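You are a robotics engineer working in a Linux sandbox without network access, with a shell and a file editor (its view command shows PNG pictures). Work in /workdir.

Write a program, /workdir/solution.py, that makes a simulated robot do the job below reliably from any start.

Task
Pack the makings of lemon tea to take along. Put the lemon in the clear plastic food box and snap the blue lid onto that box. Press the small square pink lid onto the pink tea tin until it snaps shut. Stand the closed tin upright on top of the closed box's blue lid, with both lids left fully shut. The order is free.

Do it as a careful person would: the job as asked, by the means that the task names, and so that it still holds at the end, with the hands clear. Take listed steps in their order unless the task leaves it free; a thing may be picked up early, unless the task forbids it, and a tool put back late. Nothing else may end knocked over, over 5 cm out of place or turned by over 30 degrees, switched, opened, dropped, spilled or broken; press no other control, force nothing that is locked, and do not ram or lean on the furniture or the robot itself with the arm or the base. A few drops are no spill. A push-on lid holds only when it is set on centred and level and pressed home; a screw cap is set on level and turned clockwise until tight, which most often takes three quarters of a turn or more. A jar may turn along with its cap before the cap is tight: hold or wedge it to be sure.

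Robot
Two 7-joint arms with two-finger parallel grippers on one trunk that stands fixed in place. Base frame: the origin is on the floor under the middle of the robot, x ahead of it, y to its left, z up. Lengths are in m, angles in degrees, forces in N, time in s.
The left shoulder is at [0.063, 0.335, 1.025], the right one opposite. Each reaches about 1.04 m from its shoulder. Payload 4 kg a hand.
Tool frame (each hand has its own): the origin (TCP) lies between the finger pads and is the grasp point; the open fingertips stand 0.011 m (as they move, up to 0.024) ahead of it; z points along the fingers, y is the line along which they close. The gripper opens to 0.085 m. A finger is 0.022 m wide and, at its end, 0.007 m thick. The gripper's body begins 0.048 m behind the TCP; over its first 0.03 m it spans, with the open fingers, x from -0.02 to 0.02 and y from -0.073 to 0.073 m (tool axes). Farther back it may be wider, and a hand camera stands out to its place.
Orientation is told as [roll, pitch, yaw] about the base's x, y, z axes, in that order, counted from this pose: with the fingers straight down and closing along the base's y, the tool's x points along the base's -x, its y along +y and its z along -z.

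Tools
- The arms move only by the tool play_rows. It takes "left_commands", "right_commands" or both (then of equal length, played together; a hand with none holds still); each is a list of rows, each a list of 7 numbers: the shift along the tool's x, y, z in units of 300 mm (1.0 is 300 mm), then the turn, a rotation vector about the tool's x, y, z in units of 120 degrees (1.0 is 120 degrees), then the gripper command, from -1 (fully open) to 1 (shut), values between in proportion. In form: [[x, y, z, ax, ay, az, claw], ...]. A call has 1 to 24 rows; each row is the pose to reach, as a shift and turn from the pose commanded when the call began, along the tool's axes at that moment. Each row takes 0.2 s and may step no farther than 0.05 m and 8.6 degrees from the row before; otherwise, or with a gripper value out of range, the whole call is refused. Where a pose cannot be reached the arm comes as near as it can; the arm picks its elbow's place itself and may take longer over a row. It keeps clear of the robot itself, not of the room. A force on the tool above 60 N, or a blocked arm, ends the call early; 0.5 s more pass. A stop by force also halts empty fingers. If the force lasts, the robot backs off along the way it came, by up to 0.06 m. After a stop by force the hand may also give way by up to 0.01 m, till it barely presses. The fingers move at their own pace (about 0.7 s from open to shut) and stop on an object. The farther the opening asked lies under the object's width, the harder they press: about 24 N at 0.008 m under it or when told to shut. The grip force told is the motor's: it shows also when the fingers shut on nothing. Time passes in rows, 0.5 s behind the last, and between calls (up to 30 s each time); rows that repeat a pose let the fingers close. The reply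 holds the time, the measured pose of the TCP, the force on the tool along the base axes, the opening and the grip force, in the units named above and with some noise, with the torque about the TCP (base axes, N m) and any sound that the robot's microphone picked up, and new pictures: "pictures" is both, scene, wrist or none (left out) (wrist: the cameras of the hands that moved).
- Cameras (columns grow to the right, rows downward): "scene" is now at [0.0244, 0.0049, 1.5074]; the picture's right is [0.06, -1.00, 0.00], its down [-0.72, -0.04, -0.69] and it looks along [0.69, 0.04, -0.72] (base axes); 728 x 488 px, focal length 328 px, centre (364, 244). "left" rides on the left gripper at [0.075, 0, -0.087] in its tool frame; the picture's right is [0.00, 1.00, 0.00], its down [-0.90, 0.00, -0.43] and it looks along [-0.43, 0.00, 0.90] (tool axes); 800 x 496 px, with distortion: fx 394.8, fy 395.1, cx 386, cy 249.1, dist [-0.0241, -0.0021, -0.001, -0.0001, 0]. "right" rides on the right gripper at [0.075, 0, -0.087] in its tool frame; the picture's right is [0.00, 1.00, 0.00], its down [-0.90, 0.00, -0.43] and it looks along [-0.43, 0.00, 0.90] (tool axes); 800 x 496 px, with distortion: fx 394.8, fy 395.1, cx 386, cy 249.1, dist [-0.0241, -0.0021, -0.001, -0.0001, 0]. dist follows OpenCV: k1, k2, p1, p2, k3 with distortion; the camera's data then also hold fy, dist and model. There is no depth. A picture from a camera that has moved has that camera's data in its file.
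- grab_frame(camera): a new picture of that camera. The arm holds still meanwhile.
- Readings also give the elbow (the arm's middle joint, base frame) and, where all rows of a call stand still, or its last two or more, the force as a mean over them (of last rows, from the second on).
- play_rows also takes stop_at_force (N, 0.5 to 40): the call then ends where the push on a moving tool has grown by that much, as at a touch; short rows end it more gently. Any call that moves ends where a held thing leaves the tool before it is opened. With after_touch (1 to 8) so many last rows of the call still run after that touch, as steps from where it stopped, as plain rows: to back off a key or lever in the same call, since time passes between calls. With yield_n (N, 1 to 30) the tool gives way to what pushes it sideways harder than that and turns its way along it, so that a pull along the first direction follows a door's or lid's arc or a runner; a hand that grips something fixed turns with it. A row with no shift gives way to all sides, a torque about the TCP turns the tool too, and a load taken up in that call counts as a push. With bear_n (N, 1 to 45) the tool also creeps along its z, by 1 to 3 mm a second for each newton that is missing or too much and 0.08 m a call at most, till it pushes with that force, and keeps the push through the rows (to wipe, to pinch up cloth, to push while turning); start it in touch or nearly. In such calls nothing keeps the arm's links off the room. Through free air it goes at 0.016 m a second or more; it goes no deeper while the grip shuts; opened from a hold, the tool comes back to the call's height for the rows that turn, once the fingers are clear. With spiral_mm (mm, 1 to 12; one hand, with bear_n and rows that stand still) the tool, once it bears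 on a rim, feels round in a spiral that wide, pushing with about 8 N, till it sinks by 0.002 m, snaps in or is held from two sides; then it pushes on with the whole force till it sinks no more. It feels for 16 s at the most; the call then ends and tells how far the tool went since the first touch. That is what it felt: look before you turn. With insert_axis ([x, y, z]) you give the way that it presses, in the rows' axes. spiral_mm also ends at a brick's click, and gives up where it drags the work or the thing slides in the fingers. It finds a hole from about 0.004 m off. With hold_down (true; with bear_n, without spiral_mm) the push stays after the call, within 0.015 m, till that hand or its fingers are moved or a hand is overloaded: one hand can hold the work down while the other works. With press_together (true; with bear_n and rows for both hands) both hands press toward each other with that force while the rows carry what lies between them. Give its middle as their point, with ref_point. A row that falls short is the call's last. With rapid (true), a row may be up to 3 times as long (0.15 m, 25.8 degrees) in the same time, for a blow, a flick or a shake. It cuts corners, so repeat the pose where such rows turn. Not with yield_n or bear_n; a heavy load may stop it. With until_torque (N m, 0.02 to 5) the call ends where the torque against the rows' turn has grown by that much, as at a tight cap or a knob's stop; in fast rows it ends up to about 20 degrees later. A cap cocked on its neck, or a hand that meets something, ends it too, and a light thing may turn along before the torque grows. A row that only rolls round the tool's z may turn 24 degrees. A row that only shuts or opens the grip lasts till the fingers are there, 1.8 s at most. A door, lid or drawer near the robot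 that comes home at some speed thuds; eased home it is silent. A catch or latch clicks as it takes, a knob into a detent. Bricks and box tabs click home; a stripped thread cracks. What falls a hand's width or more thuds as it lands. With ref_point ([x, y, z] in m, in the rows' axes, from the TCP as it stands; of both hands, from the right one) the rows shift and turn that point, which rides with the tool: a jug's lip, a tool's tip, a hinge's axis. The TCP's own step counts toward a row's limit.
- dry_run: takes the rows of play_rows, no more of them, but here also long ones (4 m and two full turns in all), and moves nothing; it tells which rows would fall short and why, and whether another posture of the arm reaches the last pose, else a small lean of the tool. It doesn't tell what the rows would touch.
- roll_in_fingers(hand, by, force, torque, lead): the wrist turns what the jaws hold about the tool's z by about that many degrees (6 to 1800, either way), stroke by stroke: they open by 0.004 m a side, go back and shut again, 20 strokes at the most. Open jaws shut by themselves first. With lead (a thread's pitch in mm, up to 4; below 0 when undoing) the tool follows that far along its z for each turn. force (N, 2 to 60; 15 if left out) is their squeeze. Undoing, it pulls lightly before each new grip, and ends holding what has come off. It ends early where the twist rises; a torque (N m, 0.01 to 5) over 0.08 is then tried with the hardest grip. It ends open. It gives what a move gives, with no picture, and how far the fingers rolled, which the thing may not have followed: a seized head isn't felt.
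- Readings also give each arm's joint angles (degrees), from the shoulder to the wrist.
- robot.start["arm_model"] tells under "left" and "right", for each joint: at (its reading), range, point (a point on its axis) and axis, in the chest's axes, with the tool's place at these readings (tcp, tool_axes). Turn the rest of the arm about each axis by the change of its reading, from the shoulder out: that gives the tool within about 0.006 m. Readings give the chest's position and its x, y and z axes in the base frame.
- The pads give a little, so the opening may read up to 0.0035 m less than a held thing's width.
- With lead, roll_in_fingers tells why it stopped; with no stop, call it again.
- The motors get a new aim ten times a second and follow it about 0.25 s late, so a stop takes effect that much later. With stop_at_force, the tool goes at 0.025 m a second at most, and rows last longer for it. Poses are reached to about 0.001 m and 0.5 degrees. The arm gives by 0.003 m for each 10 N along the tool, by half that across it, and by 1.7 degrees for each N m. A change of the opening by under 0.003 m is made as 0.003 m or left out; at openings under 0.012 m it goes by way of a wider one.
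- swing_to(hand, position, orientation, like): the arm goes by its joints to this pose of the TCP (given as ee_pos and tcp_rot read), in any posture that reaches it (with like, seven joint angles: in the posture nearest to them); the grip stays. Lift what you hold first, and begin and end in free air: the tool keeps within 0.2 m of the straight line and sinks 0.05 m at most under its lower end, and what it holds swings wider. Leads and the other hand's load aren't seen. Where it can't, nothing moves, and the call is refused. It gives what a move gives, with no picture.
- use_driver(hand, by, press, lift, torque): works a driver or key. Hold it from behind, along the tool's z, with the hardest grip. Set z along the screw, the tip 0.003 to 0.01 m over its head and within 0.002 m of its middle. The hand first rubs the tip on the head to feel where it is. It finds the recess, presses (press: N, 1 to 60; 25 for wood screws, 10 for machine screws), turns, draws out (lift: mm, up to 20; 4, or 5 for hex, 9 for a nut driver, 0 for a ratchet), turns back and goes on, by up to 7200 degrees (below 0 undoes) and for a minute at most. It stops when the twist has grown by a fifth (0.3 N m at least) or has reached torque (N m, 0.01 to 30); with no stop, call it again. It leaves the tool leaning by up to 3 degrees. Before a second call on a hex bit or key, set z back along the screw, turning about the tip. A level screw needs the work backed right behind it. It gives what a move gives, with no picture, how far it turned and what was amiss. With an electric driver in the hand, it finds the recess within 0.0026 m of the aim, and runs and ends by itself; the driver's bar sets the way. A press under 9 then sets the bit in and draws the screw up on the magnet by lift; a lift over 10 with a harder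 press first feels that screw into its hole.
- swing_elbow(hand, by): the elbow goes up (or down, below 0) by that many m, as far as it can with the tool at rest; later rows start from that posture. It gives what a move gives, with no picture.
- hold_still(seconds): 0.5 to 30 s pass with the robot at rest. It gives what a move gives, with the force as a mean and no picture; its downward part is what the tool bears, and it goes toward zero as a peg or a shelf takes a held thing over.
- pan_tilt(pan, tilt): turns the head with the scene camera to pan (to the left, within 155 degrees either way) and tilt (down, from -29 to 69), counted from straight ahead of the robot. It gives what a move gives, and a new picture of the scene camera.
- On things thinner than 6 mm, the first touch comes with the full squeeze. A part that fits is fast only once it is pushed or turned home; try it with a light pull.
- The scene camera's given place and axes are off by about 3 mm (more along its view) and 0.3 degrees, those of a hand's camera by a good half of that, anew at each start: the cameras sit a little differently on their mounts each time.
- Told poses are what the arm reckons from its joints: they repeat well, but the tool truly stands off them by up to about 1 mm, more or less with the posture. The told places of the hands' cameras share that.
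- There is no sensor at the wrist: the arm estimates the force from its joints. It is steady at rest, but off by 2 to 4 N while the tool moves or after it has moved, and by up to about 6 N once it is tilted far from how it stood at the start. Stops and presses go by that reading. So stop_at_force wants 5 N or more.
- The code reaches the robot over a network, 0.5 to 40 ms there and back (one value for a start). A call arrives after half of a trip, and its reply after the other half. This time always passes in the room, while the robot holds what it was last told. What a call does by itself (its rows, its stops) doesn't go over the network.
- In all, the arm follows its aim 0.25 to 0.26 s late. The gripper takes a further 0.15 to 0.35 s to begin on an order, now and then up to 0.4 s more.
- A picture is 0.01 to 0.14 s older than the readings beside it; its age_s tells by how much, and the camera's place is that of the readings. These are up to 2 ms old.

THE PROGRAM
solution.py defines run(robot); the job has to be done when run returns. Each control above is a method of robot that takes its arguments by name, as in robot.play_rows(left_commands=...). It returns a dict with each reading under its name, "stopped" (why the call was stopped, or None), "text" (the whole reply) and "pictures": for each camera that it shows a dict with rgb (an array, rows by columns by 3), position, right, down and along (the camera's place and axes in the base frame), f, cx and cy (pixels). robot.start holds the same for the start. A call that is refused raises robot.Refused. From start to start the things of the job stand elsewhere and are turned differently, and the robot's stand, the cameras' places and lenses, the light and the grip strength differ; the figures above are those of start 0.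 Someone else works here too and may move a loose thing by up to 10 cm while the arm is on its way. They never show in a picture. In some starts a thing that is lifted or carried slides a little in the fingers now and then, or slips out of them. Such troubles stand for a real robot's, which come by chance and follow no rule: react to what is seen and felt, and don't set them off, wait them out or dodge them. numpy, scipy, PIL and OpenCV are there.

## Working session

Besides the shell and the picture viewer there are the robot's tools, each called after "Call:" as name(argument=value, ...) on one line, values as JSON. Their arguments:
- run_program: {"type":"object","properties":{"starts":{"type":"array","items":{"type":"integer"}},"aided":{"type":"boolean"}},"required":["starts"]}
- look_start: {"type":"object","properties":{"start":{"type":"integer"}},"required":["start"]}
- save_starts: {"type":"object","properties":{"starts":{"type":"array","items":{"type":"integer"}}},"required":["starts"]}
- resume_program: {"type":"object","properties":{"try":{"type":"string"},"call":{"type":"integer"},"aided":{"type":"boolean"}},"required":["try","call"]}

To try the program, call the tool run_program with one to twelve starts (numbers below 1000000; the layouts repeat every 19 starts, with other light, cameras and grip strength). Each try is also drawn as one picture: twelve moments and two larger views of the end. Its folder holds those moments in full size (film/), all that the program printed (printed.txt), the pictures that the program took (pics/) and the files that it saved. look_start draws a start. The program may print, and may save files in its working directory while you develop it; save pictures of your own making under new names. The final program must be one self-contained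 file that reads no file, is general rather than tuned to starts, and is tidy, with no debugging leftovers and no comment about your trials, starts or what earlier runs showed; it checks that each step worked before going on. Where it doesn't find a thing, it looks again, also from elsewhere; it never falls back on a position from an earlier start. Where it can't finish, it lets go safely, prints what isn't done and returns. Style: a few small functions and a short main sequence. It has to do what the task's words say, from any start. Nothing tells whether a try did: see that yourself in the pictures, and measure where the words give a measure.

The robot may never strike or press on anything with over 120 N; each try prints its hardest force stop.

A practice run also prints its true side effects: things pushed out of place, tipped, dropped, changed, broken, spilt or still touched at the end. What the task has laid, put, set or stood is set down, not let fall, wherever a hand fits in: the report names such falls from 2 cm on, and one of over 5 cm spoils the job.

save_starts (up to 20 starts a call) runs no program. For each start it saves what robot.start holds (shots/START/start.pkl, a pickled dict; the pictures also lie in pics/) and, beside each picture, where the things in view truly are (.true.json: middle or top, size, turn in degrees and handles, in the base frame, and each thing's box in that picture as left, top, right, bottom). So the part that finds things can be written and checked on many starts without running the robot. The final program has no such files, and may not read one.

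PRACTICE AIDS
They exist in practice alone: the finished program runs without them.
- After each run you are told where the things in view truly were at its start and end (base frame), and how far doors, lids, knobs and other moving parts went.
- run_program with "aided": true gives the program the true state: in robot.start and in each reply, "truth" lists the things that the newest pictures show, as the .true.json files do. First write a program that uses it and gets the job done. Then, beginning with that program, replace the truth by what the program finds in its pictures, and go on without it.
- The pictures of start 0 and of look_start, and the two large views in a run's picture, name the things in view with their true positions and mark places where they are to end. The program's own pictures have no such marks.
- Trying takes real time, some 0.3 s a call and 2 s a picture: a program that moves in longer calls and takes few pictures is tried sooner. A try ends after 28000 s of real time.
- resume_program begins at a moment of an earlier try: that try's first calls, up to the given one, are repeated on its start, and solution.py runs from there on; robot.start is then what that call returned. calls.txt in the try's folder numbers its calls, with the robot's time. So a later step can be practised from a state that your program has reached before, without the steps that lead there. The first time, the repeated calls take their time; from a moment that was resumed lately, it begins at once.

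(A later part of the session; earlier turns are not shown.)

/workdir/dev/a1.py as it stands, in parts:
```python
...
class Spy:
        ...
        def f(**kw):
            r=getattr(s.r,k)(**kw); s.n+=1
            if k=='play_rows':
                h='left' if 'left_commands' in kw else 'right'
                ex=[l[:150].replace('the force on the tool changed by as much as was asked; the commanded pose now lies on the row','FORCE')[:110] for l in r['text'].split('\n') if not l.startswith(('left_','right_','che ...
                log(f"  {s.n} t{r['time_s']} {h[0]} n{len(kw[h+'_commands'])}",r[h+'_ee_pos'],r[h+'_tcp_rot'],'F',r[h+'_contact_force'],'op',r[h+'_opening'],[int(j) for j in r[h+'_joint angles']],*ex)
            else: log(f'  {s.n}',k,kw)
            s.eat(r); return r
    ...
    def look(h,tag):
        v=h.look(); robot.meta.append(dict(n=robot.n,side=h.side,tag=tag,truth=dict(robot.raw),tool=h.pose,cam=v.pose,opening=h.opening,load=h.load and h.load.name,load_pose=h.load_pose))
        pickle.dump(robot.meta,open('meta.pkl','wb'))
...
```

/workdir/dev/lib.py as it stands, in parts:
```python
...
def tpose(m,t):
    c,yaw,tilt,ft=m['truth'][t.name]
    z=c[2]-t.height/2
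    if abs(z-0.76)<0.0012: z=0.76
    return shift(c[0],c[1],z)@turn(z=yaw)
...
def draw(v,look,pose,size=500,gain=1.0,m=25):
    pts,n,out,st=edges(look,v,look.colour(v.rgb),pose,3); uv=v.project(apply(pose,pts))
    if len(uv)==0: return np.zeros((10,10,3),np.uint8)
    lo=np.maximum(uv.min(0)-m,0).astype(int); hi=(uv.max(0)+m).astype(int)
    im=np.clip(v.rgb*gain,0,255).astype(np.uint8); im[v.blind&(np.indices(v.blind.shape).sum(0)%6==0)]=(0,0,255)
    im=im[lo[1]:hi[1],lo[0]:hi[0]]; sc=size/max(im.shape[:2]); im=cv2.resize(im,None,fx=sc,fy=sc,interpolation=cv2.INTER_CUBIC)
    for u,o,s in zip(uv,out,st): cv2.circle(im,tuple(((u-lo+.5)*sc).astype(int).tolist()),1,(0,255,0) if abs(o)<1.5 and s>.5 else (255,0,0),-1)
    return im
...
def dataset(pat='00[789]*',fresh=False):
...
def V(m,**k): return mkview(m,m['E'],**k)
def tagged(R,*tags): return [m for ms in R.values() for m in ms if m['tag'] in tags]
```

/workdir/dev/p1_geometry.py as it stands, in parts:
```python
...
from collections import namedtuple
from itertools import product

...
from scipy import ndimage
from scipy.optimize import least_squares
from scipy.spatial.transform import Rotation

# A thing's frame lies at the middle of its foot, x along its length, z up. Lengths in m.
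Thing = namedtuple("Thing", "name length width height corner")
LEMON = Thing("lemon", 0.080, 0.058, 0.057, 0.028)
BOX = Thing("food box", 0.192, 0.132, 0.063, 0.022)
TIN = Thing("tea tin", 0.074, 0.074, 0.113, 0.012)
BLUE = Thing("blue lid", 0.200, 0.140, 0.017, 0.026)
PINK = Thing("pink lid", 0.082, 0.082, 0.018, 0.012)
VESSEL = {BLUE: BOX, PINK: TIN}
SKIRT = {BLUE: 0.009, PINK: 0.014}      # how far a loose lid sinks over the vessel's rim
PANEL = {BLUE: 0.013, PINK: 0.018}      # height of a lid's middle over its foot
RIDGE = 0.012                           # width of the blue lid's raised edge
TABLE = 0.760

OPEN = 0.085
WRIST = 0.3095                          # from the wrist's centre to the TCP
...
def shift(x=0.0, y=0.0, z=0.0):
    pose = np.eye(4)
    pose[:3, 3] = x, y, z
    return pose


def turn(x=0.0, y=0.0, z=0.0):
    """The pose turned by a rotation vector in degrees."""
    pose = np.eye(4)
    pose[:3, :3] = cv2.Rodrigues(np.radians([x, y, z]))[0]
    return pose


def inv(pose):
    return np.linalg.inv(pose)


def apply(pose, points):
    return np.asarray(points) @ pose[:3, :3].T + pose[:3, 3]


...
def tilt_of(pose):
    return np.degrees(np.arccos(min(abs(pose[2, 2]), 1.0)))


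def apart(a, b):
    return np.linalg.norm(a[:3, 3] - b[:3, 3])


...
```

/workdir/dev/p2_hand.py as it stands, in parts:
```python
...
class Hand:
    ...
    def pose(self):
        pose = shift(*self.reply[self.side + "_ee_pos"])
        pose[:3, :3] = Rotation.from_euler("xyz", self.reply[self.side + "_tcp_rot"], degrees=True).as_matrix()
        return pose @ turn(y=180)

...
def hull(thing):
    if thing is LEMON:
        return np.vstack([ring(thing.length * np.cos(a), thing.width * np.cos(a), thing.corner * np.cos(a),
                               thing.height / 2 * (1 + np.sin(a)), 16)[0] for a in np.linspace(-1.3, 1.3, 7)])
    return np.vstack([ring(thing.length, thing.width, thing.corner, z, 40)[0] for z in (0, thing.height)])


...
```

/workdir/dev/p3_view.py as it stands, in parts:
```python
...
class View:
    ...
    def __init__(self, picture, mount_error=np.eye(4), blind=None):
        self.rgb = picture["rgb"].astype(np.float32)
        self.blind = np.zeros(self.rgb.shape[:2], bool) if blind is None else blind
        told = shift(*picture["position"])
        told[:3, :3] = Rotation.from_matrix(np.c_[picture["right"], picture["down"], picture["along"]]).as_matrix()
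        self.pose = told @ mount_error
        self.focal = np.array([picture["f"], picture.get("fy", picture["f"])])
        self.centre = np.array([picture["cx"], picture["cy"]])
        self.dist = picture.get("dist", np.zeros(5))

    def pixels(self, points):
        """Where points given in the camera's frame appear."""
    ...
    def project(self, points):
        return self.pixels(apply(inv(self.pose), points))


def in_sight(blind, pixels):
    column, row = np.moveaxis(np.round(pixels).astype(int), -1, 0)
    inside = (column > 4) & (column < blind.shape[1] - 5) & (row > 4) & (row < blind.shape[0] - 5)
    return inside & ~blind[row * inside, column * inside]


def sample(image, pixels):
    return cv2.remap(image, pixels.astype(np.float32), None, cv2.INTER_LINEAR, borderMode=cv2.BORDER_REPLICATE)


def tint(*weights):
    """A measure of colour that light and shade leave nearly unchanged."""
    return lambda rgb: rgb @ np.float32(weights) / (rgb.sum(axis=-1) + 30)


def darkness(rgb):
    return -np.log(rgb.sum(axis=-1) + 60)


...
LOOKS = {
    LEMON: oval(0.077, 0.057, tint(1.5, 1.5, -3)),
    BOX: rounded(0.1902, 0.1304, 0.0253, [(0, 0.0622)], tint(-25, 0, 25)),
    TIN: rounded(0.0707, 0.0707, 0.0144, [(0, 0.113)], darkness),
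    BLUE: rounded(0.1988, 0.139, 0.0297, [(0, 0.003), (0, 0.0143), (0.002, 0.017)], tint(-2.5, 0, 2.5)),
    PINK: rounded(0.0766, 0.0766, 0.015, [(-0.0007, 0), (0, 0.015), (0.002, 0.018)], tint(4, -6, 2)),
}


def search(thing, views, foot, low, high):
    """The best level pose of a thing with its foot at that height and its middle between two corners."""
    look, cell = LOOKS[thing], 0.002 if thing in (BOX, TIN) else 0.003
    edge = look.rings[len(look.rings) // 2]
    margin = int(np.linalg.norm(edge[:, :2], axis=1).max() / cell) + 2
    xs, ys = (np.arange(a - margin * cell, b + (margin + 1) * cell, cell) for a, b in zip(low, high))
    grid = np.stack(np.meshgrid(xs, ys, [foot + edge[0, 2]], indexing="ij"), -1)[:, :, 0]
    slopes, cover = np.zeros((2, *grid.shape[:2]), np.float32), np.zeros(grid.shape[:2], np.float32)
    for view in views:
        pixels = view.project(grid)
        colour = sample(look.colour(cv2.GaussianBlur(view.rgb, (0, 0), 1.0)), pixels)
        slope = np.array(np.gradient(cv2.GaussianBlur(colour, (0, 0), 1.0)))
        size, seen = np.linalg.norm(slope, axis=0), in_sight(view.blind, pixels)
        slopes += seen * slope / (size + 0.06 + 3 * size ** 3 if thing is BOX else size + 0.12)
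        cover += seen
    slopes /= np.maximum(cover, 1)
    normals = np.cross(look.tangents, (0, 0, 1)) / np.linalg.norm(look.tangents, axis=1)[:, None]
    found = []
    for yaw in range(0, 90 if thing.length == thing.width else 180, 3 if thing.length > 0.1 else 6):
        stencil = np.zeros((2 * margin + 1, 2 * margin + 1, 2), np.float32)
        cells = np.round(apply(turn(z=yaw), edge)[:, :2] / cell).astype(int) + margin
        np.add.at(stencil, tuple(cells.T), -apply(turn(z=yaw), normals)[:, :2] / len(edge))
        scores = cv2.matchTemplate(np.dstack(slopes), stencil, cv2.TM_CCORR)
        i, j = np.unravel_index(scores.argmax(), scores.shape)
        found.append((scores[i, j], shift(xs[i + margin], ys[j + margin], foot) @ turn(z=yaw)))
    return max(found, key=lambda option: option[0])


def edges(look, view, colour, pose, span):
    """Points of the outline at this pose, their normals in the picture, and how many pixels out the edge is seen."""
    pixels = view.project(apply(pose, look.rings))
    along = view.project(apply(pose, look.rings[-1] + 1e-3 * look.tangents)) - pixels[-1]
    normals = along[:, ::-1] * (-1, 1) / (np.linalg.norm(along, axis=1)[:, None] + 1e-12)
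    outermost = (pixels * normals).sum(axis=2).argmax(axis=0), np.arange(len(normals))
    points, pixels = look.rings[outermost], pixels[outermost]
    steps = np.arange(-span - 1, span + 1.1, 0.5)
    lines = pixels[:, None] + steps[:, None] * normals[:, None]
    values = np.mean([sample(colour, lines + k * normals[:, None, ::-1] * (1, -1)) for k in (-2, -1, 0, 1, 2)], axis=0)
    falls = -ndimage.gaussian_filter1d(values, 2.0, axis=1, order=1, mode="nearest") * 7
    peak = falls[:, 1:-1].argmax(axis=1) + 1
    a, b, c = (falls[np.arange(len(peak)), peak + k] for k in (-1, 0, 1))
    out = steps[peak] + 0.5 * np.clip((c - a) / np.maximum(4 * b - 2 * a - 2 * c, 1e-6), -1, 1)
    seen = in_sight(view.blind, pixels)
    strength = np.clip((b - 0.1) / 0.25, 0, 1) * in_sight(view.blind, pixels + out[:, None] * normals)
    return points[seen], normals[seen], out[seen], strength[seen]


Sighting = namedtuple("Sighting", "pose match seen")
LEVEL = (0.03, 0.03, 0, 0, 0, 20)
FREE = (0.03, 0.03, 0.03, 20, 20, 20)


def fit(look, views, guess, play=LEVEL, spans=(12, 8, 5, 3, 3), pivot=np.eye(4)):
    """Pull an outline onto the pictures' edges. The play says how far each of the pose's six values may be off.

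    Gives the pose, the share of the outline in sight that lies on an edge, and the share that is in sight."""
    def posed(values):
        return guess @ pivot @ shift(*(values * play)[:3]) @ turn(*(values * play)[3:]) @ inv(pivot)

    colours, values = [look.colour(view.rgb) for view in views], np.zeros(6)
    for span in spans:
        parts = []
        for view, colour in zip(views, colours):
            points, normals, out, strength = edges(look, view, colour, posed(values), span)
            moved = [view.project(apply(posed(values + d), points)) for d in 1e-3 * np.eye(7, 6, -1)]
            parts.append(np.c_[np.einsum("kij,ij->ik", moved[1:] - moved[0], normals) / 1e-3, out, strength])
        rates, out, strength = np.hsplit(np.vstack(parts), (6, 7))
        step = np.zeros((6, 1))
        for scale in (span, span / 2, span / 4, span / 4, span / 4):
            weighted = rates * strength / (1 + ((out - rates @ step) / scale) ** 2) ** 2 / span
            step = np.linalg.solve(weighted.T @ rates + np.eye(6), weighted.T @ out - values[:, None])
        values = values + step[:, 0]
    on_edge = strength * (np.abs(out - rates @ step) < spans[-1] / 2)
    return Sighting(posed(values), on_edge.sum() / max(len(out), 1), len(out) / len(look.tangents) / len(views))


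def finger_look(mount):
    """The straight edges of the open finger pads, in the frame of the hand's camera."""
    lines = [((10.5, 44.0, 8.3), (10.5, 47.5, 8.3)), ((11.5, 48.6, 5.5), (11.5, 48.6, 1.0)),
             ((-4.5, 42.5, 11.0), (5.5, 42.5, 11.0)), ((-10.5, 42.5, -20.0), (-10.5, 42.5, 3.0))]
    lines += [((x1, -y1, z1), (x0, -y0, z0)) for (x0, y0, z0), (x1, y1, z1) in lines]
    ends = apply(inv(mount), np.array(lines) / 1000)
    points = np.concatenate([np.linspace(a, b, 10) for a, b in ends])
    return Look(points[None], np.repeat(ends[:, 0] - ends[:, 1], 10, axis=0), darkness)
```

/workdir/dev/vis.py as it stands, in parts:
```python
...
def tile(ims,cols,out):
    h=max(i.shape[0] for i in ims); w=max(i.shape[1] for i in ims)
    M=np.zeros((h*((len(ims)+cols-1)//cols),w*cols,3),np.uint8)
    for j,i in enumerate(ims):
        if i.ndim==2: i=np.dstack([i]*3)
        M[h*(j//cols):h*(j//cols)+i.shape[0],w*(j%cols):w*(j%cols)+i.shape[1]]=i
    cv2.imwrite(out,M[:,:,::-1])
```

View /workdir/pics/v1.png

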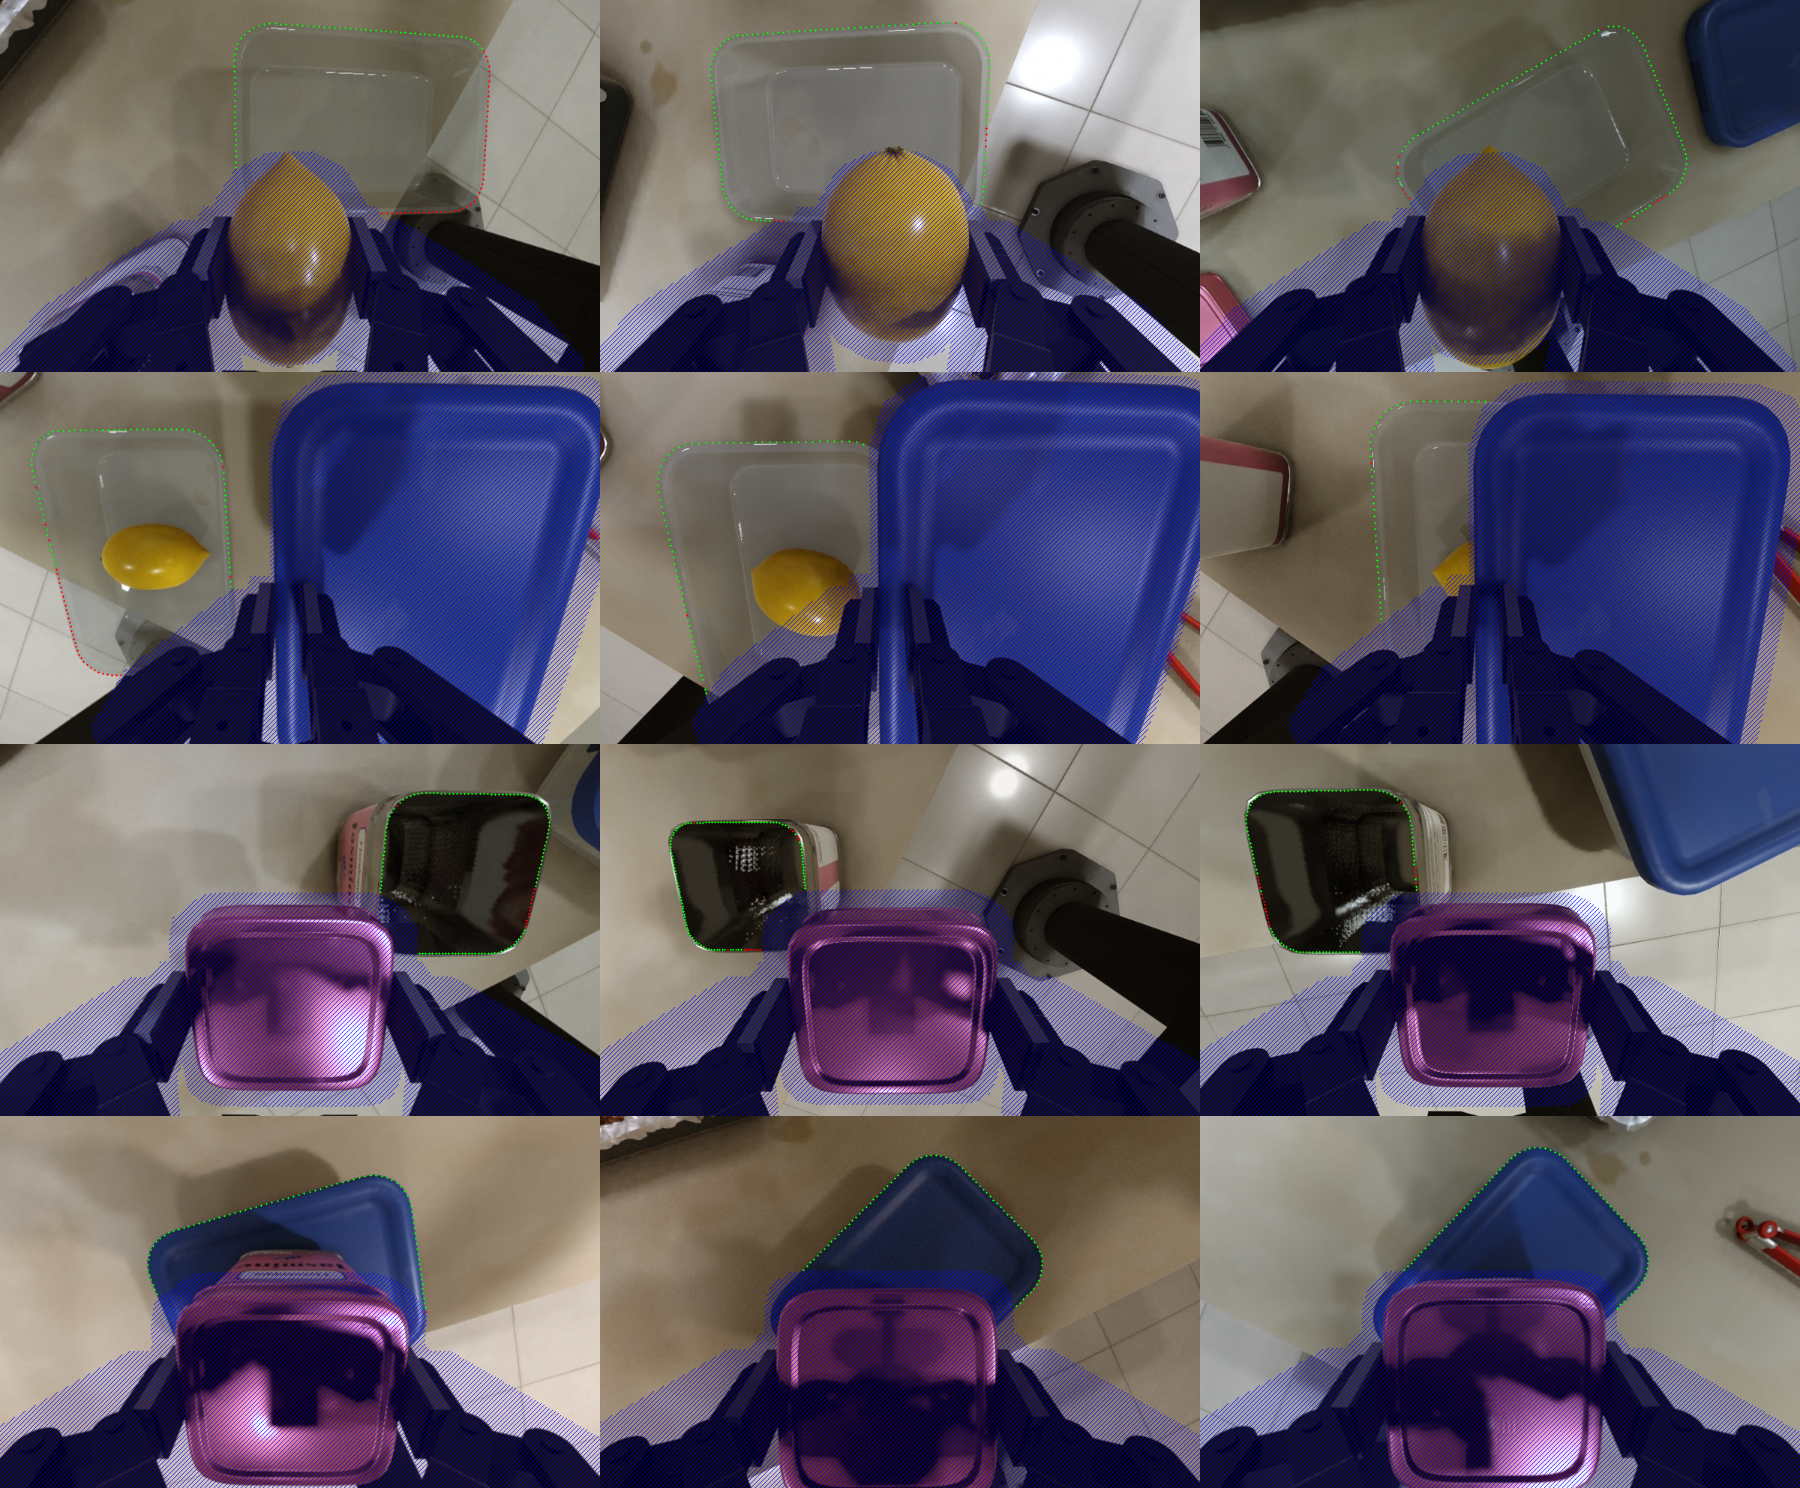

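```bash
cd /workdir && mkdir -p dev/old && cp dev/p*.py dev/a1.py dev/lib.py dev/old/ && python - <<'EOF'
s=open('dev/p1_geometry.py').read()
i=s.index("from scipy.optimize"); j=s.index("OPEN = 0.085")
s=s[:i]+'''from scipy.spatial.transform import Rotation

# Poses are 4 x 4 matrices in m. A thing's frame lies at the middle of its foot, x along its length, z up.
Thing = namedtuple("Thing", "name length width height corner")
LEMON = Thing("lemon", 0.080, 0.058, 0.057, 0.028)
BOX = Thing("food box", 0.192, 0.132, 0.063, 0.022)
TIN = Thing("tea tin", 0.074, 0.074, 0.113, 0.012)
BLUE = Thing("blue lid", 0.200, 0.140, 0.017, 0.026)
PINK = Thing("pink lid", 0.082, 0.082, 0.018, 0.012)
SHUT_BOX = Thing("closed box", 0.200, 0.140, 0.070, 0.026)
SHUT_TIN = Thing("closed tin", 0.082, 0.082, 0.116, 0.012)
RIDGE = 0.012                           # width of the blue lid's raised edge
PANEL = {BLUE: 0.013, PINK: 0.018}      # height of a lid's middle over its foot
TABLE = 0.760

'''+s[j:]
open('dev/p1_geometry.py','w').write(s)

s=open('dev/p3_view.py').read()
s=s.replace('''def darkness(rgb):''','''def haze(rgb):
    """The faint blue of clear plastic; strongly coloured things are left out."""
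    blue = tint(-25, 0, 25)(rgb)
    return np.where((blue > -8) & (blue < 3.5), blue, np.nan)


def darkness(rgb):''')
s=s.replace("[(0, 0.0622)], tint(-25, 0, 25))","[(0, 0.0622)], haze)")
s=s.replace('''tint(4, -6, 2)),
}
''','''tint(4, -6, 2)),
}
LOOKS[SHUT_BOX] = LOOKS[BLUE]._replace(rings=LOOKS[BLUE].rings + (0, 0, SHUT_BOX.height - BLUE.height))
LOOKS[SHUT_TIN] = LOOKS[PINK]._replace(rings=LOOKS[PINK].rings + (0, 0, SHUT_TIN.height - PINK.height))
''')
s=s.replace("slope = np.array(np.gradient(cv2.GaussianBlur(colour, (0, 0), 1.0)))","slope = np.nan_to_num(np.gradient(cv2.GaussianBlur(colour, (0, 0), 1.0)))")
s=s.replace("(size + 0.06 + 3 * size ** 3 if thing is BOX else size + 0.12)","(size + 0.1)")
s=s.replace("    return max(found, key=lambda option: option[0])\n","    return max(found, key=lambda option: option[0])[1]\n")
s=s.replace('falls = -ndimage.gaussian_filter1d(values, 2.0, axis=1, order=1, mode="nearest") * 7','falls = -7 * np.nan_to_num(ndimage.gaussian_filter1d(values, 2.0, axis=1, order=1, mode="nearest"))')
s=s.replace("len(out) / len(look.tangents) / len(views))","min(len(out) / len(look.tangents), 1))")
open('dev/p3_view.py','w').write(s)
s=open('dev/lib.py').read()
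s=s.replace("BYNAME=","VESSEL={BLUE:BOX,PINK:TIN}\nBYNAME=")
open('dev/lib.py','w').write(s)
EOF
cat > t.py <<'EOF'
from dev.lib import *
R=dataset()
print('table haze',np.percentile([np.median(tint(-25,0,25)(V(m).rgb[100:250])) for m in tagged(R,'survey')],[0,10,50,90,100]))
for t in (LEMON,BOX,TIN,BLUE,PINK):
    X=[]
    for r,ms in R.items():
        vs=[V(m) for m in ms[:2]]; q=tpose(ms[1],t)
        p=search(t,vs,TABLE,(0.5,-0.6),(1.05,0.75)); f=fit(LOOKS[t],vs,p,LEVEL,(8,5,4,4))
        for v in vs:
            mask=np.zeros(v.blind.shape,np.uint8); cv2.fillConvexPoly(mask,cv2.convexHull(v.project(apply(q,hull(t))).astype(np.int32)),1)
            v.rgb=cv2.inpaint(v.rgb.astype(np.uint8),cv2.dilate(mask,np.ones((9,9),np.uint8)),3,cv2.INPAINT_TELEA).astype(np.float32)
        p=search(t,vs,TABLE,(0.5,-0.6),(1.05,0.75)); g=fit(LOOKS[t],vs,p,LEVEL,(8,5,4,4))
        X.append([apart(f.pose,q)*1000,f.match,f.seen,g.match,g.seen,g.match*g.seen])
    X=np.array(X); print(t.name,'\n mean',X.mean(0),'\n min',X.min(0),'\n max',X.max(0))
EOF
python t.py
```

```text
table haze [-2.55 -2.12 -1.27 -0.79 -0.67]
lemon 
 mean [4.41 0.85 1.   0.27 0.97 0.25] 
 min [2.31 0.65 1.   0.12 0.39 0.12] 
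 max [7.06 0.97 1.   0.69 1.   0.38]
food box 
 mean [1.09 0.78 1.   0.51 0.79 0.39] 
 min [0.27 0.6  1.   0.18 0.4  0.18] 
 max [2.17 0.93 1.   0.72 1.   0.59]
tea tin 
 mean [1.08 0.91 0.99 0.25 1.   0.25] 
 min [0.13 0.71 0.75 0.2  1.   0.2 ] 
 max [2.93 1.   1.   0.33 1.   0.33]
blue lid 
 mean [1.16 1.   0.97 0.28 0.94 0.26] 
 min [0.04 0.94 0.81 0.21 0.54 0.2 ] 
 max [2.59 1.   1.   0.46 1.   0.27]
pink lid 
 mean [1.11 0.84 1.   0.33 0.88 0.25] 
 min [0.07 0.56 1.   0.2  0.26 0.2 ] 
 max [3.01 0.99 1.   0.86 1.   0.29]
```

```bash
cd /workdir && cat > t.py <<'EOF'
from dev.lib import *
R=dataset(); t=BOX; ims=[]
for r,ms in list(R.items())[:23]:
    v=V(ms[1]); q=tpose(ms[1],t); L=LOOKS[t]
    f=fit(L,[v],q); v0=V(ms[0])
    def prof(v,pose):
        P=L.rings[0]; px=v.project(apply(pose,P)); al=v.project(apply(pose,P+1e-3*L.tangents))-px; n=al[:,::-1]*(-1,1)/np.linalg.norm(al,axis=1)[:,None]
        st=np.arange(-8,8.1,.5); lines=px[:,None]+st[:,None]*n[:,None]; c=L.colour(v.rgb)
        val=np.mean([sample(c,lines+k*n[:,None,::-1]*(1,-1)) for k in (-2,-1,0,1,2)],0)
        return -7*np.nan_to_num(ndimage.gaussian_filter1d(val,2.0,axis=1,order=1,mode='nearest'))
    a=prof(v,f.pose); b=prof(v,f.pose@shift(0.02,0.02))
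    p=search(t,[v0],TABLE,(0.5,0.3),(1.05,0.75)); g=fit(L,[v0],p,LEVEL,(8,5,4,4))
    print(r,np.percentile(a[:,16],[10,50,90]),'noise',np.percentile(b[:,8:25].max(1),[50,90]),'true',round(f.match,2),'false',round(g.match,2),round(g.seen,2))
    if g.match>0.5 and len(ims)<4: ims.append(cv2.resize(draw(v0,L,g.pose,800,m=800),(700,434)))
tile(ims,2,'pics/v1.png')
EOF
python t.py
```

```text
007_start0 [0.42 0.69 0.98] noise [0.06 0.17] true 0.87 false 0.32 1.0
007_start2 [0.09 0.63 0.92] noise [0.15 0.41] true 0.82 false 0.17 0.94
008_start1 [-0.25  0.25  0.7 ] noise [0.08 0.44] true 0.57 false 0.26 1.0
008_start10 [0.57 0.94 1.51] noise [0.15 0.36] true 0.99 false 0.16 0.95
008_start11 [0.05 0.69 1.06] noise [0.05 0.48] true 0.94 false 0.17 1.0
008_start2 [0.09 0.64 0.94] noise [0.15 0.41] true 0.82 false 0.18 0.94
008_start3 [0.37 0.7  1.01] noise [0.11 0.35] true 1.0 false 0.13 1.0
008_start5 [0.06 0.66 0.96] noise [0.07 0.87] true 1.0 false 0.17 1.0
008_start6 [0.45 0.81 1.25] noise [0.09 0.32] true 1.0 false 0.2 1.0
008_start7 [0.01 0.6  1.18] noise [0.07 0.33] true 0.99 false 0.21 0.79
008_start8 [0.49 0.84 1.24] noise [0.06 0.45] true 1.0 false 0.21 0.81
009_start12 [0.45 0.62 0.86] noise [0.04 0.36] true 1.0 false 0.11 0.9
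009_start13 [0.38 0.64 0.85] noise [0.12 0.51] true 0.93 false 0.79 0.37
009_start14 [0.54 0.67 0.99] noise [0.07 0.19] true 1.0 false 0.33 0.78
009_start15 [0.5  0.68 1.01] noise [0.08 0.87] true 1.0 false 0.2 0.91
009_start16 [0.55 0.77 1.24] noise [0.08 0.24] true 1.0 false 0.61 0.71
009_start17 [0.21 0.73 1.26] noise [0.05 0.39] true 1.0 false 0.15 0.9
009_start18 [0.1  0.92 1.31] noise [0.09 0.88] true 1.0 false 0.24 0.84
009_start4 [0.36 0.65 1.02] noise [0.16 0.57] true 0.94 false 0.52 0.72
009_start5 [0.43 0.64 0.92] noise [0.06 0.44] true 0.99 false 0.16 0.86
009_start7 [0.41 0.64 1.14] noise [0.1  0.58] true 0.99 false 0.16 0.86
009_start8 [0.56 0.88 1.29] noise [0.06 0.2 ] true 1.0 false 0.16 0.86
009_start9 [0.49 0.64 0.82] noise [0.05 0.22] true 1.0 false 0.1 0.9
```

View /workdir/pics/v1.png

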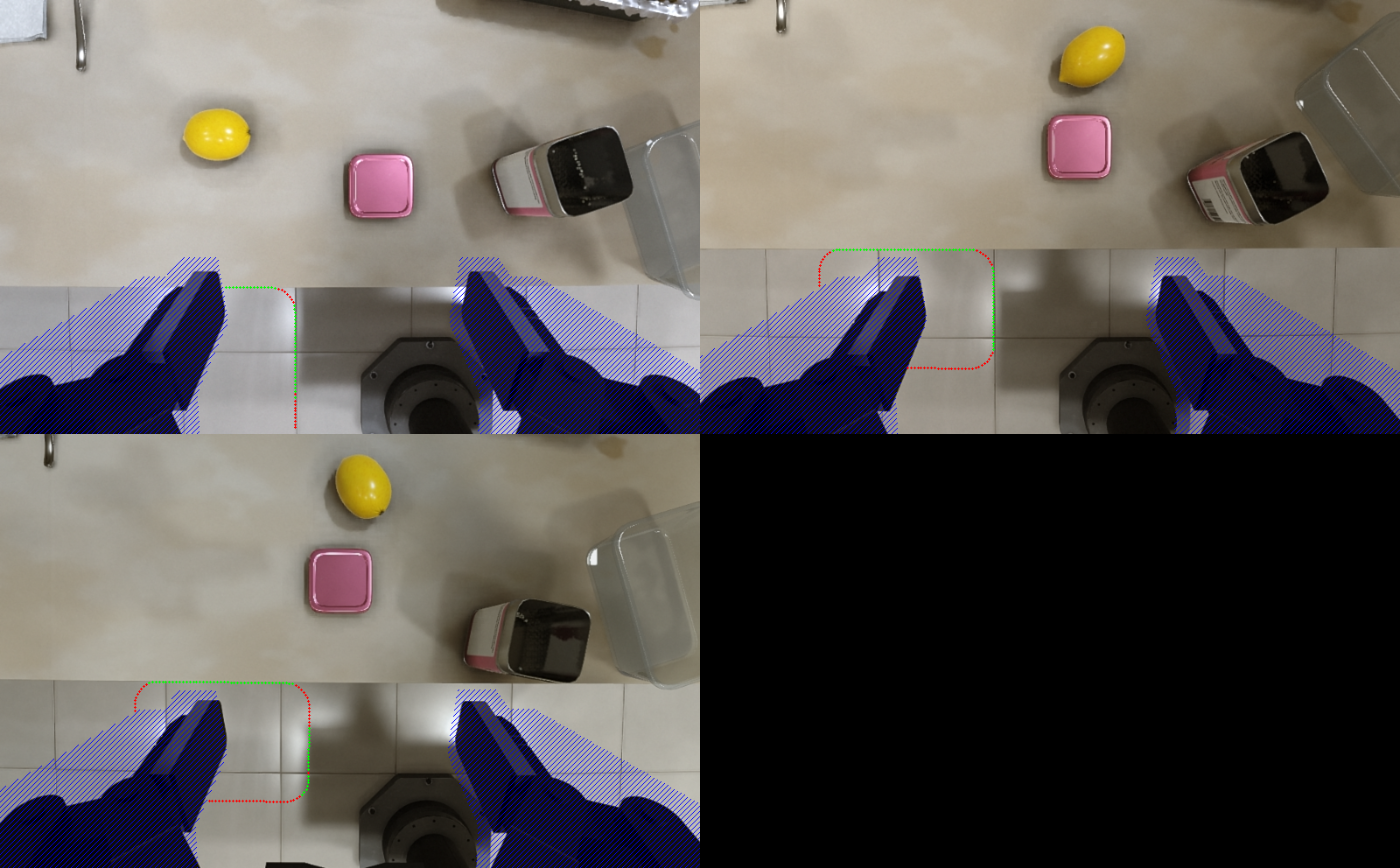

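```bash
cd /workdir && cat > t.py <<'EOF'
from dev.lib import *
R=dataset(); t=BOX; ims=[]
for r,i in (('008_start1',1),('008_start1',2),('008_start2',1)):
    m=R[r][i]; v=V(m); q=tpose(m,t); L=LOOKS[t]; f=fit(L,[v],q); print(f.match)
    ims.append(draw(v,L,f.pose,500,m=40))
    v2=V(m); c=np.nan_to_num(L.colour(v.rgb)); v2.rgb=np.dstack([np.clip((c-np.median(c))*70+128,0,255)]*3)
    uv=v.project(apply(f.pose,L.rings[0])); lo=np.maximum(uv.min(0)-40,0).astype(int); hi=(uv.max(0)+40).astype(int); im=v2.rgb[lo[1]:hi[1],lo[0]:hi[0]].astype(np.uint8); sc=500/max(im.shape[:2]); ims.append(cv2.resize(im,None,fx=sc,fy=sc))
tile(ims[::2]+ims[1::2],3,'pics/v1.png')
EOF
python t.py
```

```text
0.5699393248983792
0.9346653269603848
0.8208772963812562
```

View /workdir/pics/v1.png

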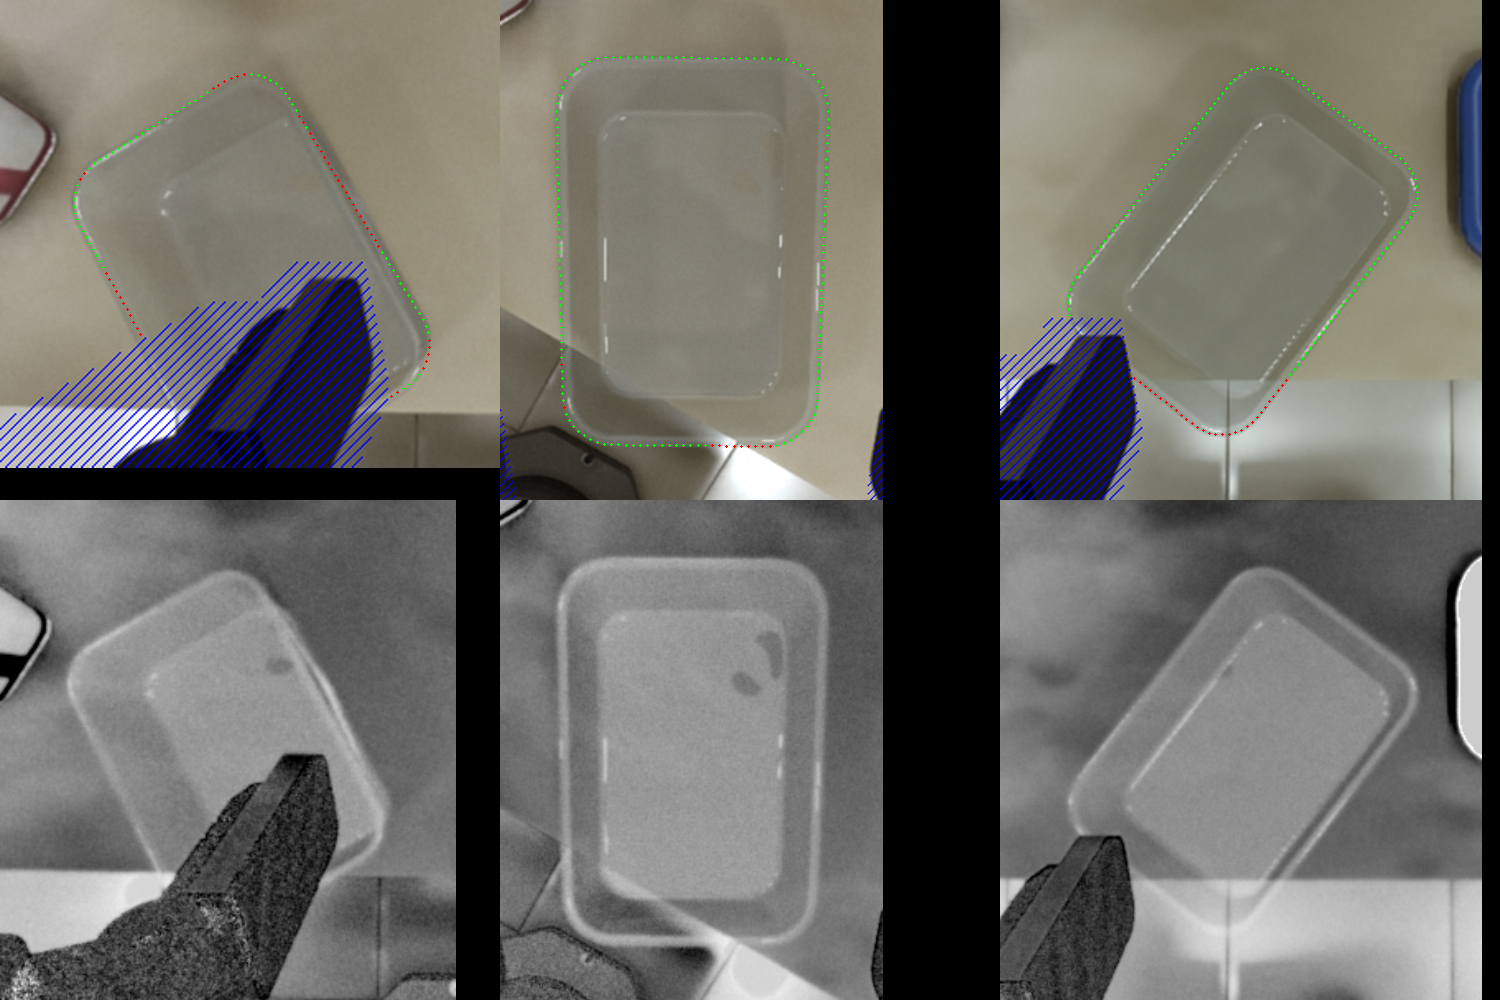

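```bash
cd /workdir && python - <<'EOF'
s=open('dev/p3_view.py').read()
i=s.index("def edges("); j=s.index("def finger_look")
s=s[:i]+'''def edges(look, view, colour, pose, span):
    """The outline at this pose: its points, their normals in the picture, how many pixels farther out
    the picture has an edge, how clear that edge is, and whether the point is in sight."""
    pixels = view.project(apply(pose, look.rings))
    along = view.project(apply(pose, look.rings[-1] + 1e-3 * look.tangents)) - pixels[-1]
    normals = along[:, ::-1] * (-1, 1) / (np.linalg.norm(along, axis=1)[:, None] + 1e-12)
    outermost = (pixels * normals).sum(axis=2).argmax(axis=0), np.arange(len(normals))
    points, pixels = look.rings[outermost], pixels[outermost]
    steps = np.arange(-span - 1, span + 1.1, 0.5)
    lines = pixels[:, None] + steps[:, None] * normals[:, None]
    values = np.mean([sample(colour, lines + k * normals[:, None, ::-1] * (1, -1)) for k in range(-2, 3)], axis=0)
    falls = -7 * np.nan_to_num(ndimage.gaussian_filter1d(values, 2.0, axis=1, order=1, mode="nearest"))
    peak = falls[:, 1:-1].argmax(axis=1) + 1
    a, b, c = (falls[np.arange(len(peak)), peak + k] for k in (-1, 0, 1))
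    out = steps[peak] + 0.5 * np.clip((c - a) / np.maximum(4 * b - 2 * a - 2 * c, 1e-6), -1, 1)
    seen = in_sight(view.blind, pixels)
    clear = np.clip((b - 0.1) / 0.25, 0, 1) * seen * in_sight(view.blind, pixels + out[:, None] * normals)
    return points, normals, out, clear, seen


# A fitted pose, the share of its outline that lies on edges in the pictures, and the share that is in sight.
Sighting = namedtuple("Sighting", "pose support seen")
LEVEL = (0.03, 0.03, 0, 0, 0, 20)
FREE = (0.03, 0.03, 0.02, 15, 15, 20)


def fit(look, views, guess, play=LEVEL, spans=(10, 6, 4, 4), pivot=np.eye(4)):
    """Pull an outline onto the pictures' edges. The play says how far it may shift and turn about the pivot."""
    def posed(values):
        return guess @ pivot @ shift(*(values * play)[:3]) @ turn(*(values * play)[3:]) @ inv(pivot)

    values = np.zeros(6)
    for span in spans:
        parts, nudged = [], [posed(values + nudge) for nudge in 1e-3 * np.eye(7, 6, -1)]
        for view in views:
            points, normals, *rest = edges(look, view, view.measured(look.colour), nudged[0], span)
            moved = np.array([view.project(apply(pose, points)) for pose in nudged])
            parts.append(np.column_stack([np.einsum("kij,ij->ik", moved[1:] - moved[0], normals) / 1e-3, *rest]))
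        rates, out, clear, seen = np.hsplit(np.vstack(parts), (6, 7, 8))
        step = np.zeros((6, 1))
        for scale in (span, span / 2, span / 4, span / 4, span / 4):
            weighted = rates * clear / (1 + ((out - rates @ step) / scale) ** 2) ** 2 / span
            step = np.linalg.solve(weighted.T @ rates + np.eye(6), weighted.T @ out - values[:, None])
        values = values + step[:, 0]
    on_edge = clear * (np.abs(out - rates @ step) < 2)
    return Sighting(posed(values), *(share.reshape(len(views), -1).max(axis=0).mean() for share in (on_edge, seen)))


def best(sightings):
    return max(sightings, key=lambda sighting: sighting.support)


# The heights over the table at which a thing may lie level: on the table, on its seat, on a rim.
PERCHES = {BLUE: (0, 0.054, 0.063), PINK: (0, 0.099, 0.113), SHUT_TIN: (0, 0.066)}


def locate(thing, views, low, high):
    """The best sighting of a thing between two corners; one that can be carried may also lie askew."""
    found = []
    for height in PERCHES.get(thing, (0,)):
        found.append(fit(LOOKS[thing], views, search(thing, views, TABLE + height, low, high)))
        if found[-1].support > 0.85 or thing not in PERCHES:
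            return found[-1]
    askew = best(fit(LOOKS[thing], views, level.pose @ turn(x, y), FREE, (40, 25, 16, 10, 6, 4, 4))
                 for level in found[:2] for x, y in ((0, 0), (20, 0), (-20, 0), (0, 20), (0, -20)))
    return askew if askew.support > best(found).support + 0.15 else best(found)


'''+s[j:]
s=s.replace('''        self.dist = picture.get("dist", np.zeros(5))
''','''        self.dist = picture.get("dist", np.zeros(5))
        self.measured = lru_cache(lambda colour: colour(self.rgb))
''')
s=s.replace("colour = sample(look.colour(cv2.GaussianBlur(view.rgb, (0, 0), 1.0)), pixels)","colour = sample(cv2.blur(view.measured(look.colour), (3, 3)), pixels)")
open('dev/p3_view.py','w').write(s)
s=open('dev/p1_geometry.py').read()
s=s.replace("from itertools","from functools import lru_cache\nfrom itertools")
open('dev/p1_geometry.py','w').write(s)
s=open('dev/lib.py').read()
s=s.replace("pts,n,out,st=edges(look,v,look.colour(v.rgb),pose,3); uv=v.project(apply(pose,pts))","pts,n,out,st,seen=edges(look,v,look.colour(v.rgb),pose,3); pts,out,st=pts[seen],out[seen],st[seen]; uv=v.project(apply(pose,pts))").replace("f.match","f.support")
open('dev/lib.py','w').write(s)
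EOF
cat > t.py <<'EOF'
from dev.lib import *
import time
R=dataset(); ims=[]
for t in (BLUE,PINK):
    X=[]
    for m in tagged(R,*['top '+t.name+x for x in ('',' loose',' again',' shut')]):
        v=V(m); q=tpose(m,t); c,yaw,tilt,ft=m['truth'][t.name]; t0=time.time()
        if c[2]<0.7 or c[2]>0.9: continue
        f=locate(t,[v],q[:2,3]-0.12,q[:2,3]+0.12)
        d=(apply(f.pose,(0,0,t.height/2))-c)*1000
        X.append(np.r_[d,tilt_of(f.pose)-tilt,f.support,time.time()-t0])
        if tilt>0 or np.abs(X[-1][:4]).max()>2.5: print(m['run'],m['tag'],tilt,X[-1]); ims.append(draw(v,LOOKS[t],f.pose,380,m=40))
    X=np.array(X); print(t.name,len(X),'\n mean',X.mean(0),'\n min',X.min(0),'\n max',X.max(0))
tile(ims[::2][:10],5,'pics/v1.png')
EOF
python t.py
```

```text
007_start2 top blue lid again 8 [ 0.53  0.13  0.24 -0.63  1.    0.57]
007_start2 top blue lid 8 [ 0.49  0.12  0.28 -0.61  1.    0.56]
008_start10 top blue lid again 20 [ 0.16  0.03 -0.17  0.05  1.    0.59]
008_start10 top blue lid 20 [ 0.17  0.23 -0.23  0.06  1.    0.57]
008_start10 top blue lid again 20 [ 0.2   0.3  -0.26  0.05  1.    0.56]
008_start10 top blue lid 20 [ 0.23  0.34 -0.23  0.06  1.    0.55]
008_start10 top blue lid again 20 [ 0.21  0.16 -0.2   0.06  1.    0.53]
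008_start10 top blue lid 20 [ 0.23  0.19 -0.28  0.07  1.    0.6 ]
008_start10 top blue lid again 20 [ 0.06  0.18 -0.32  0.06  1.    0.58]
008_start8 top blue lid loose 4 [ 1.12 -0.58  0.22  0.37  1.    0.61]
blue lid 73 
 mean [ 0.09  0.04  0.42 -0.01  1.    0.29] 
 min [-1.18 -1.02 -0.5  -0.63  0.88  0.14] 
 max [1.23 1.12 1.5  0.37 1.   0.61]
008_start2 top pink lid loose 13 [ 0.93 -0.75  0.89 -0.94  1.    0.23]
008_start5 top pink lid loose 13 [-0.59 -0.05  0.22 -0.64  1.    0.27]
008_start7 top pink lid loose 15 [ 0.71  0.68  1.67 -1.29  1.    0.27]
pink lid 71 
 mean [-0.21 -0.09  0.46 -0.04  0.98  0.07] 
 min [-1.53 -1.45  0.   -1.29  0.84  0.04] 
 max [1.57 1.74 1.67 0.   1.   0.28]
```

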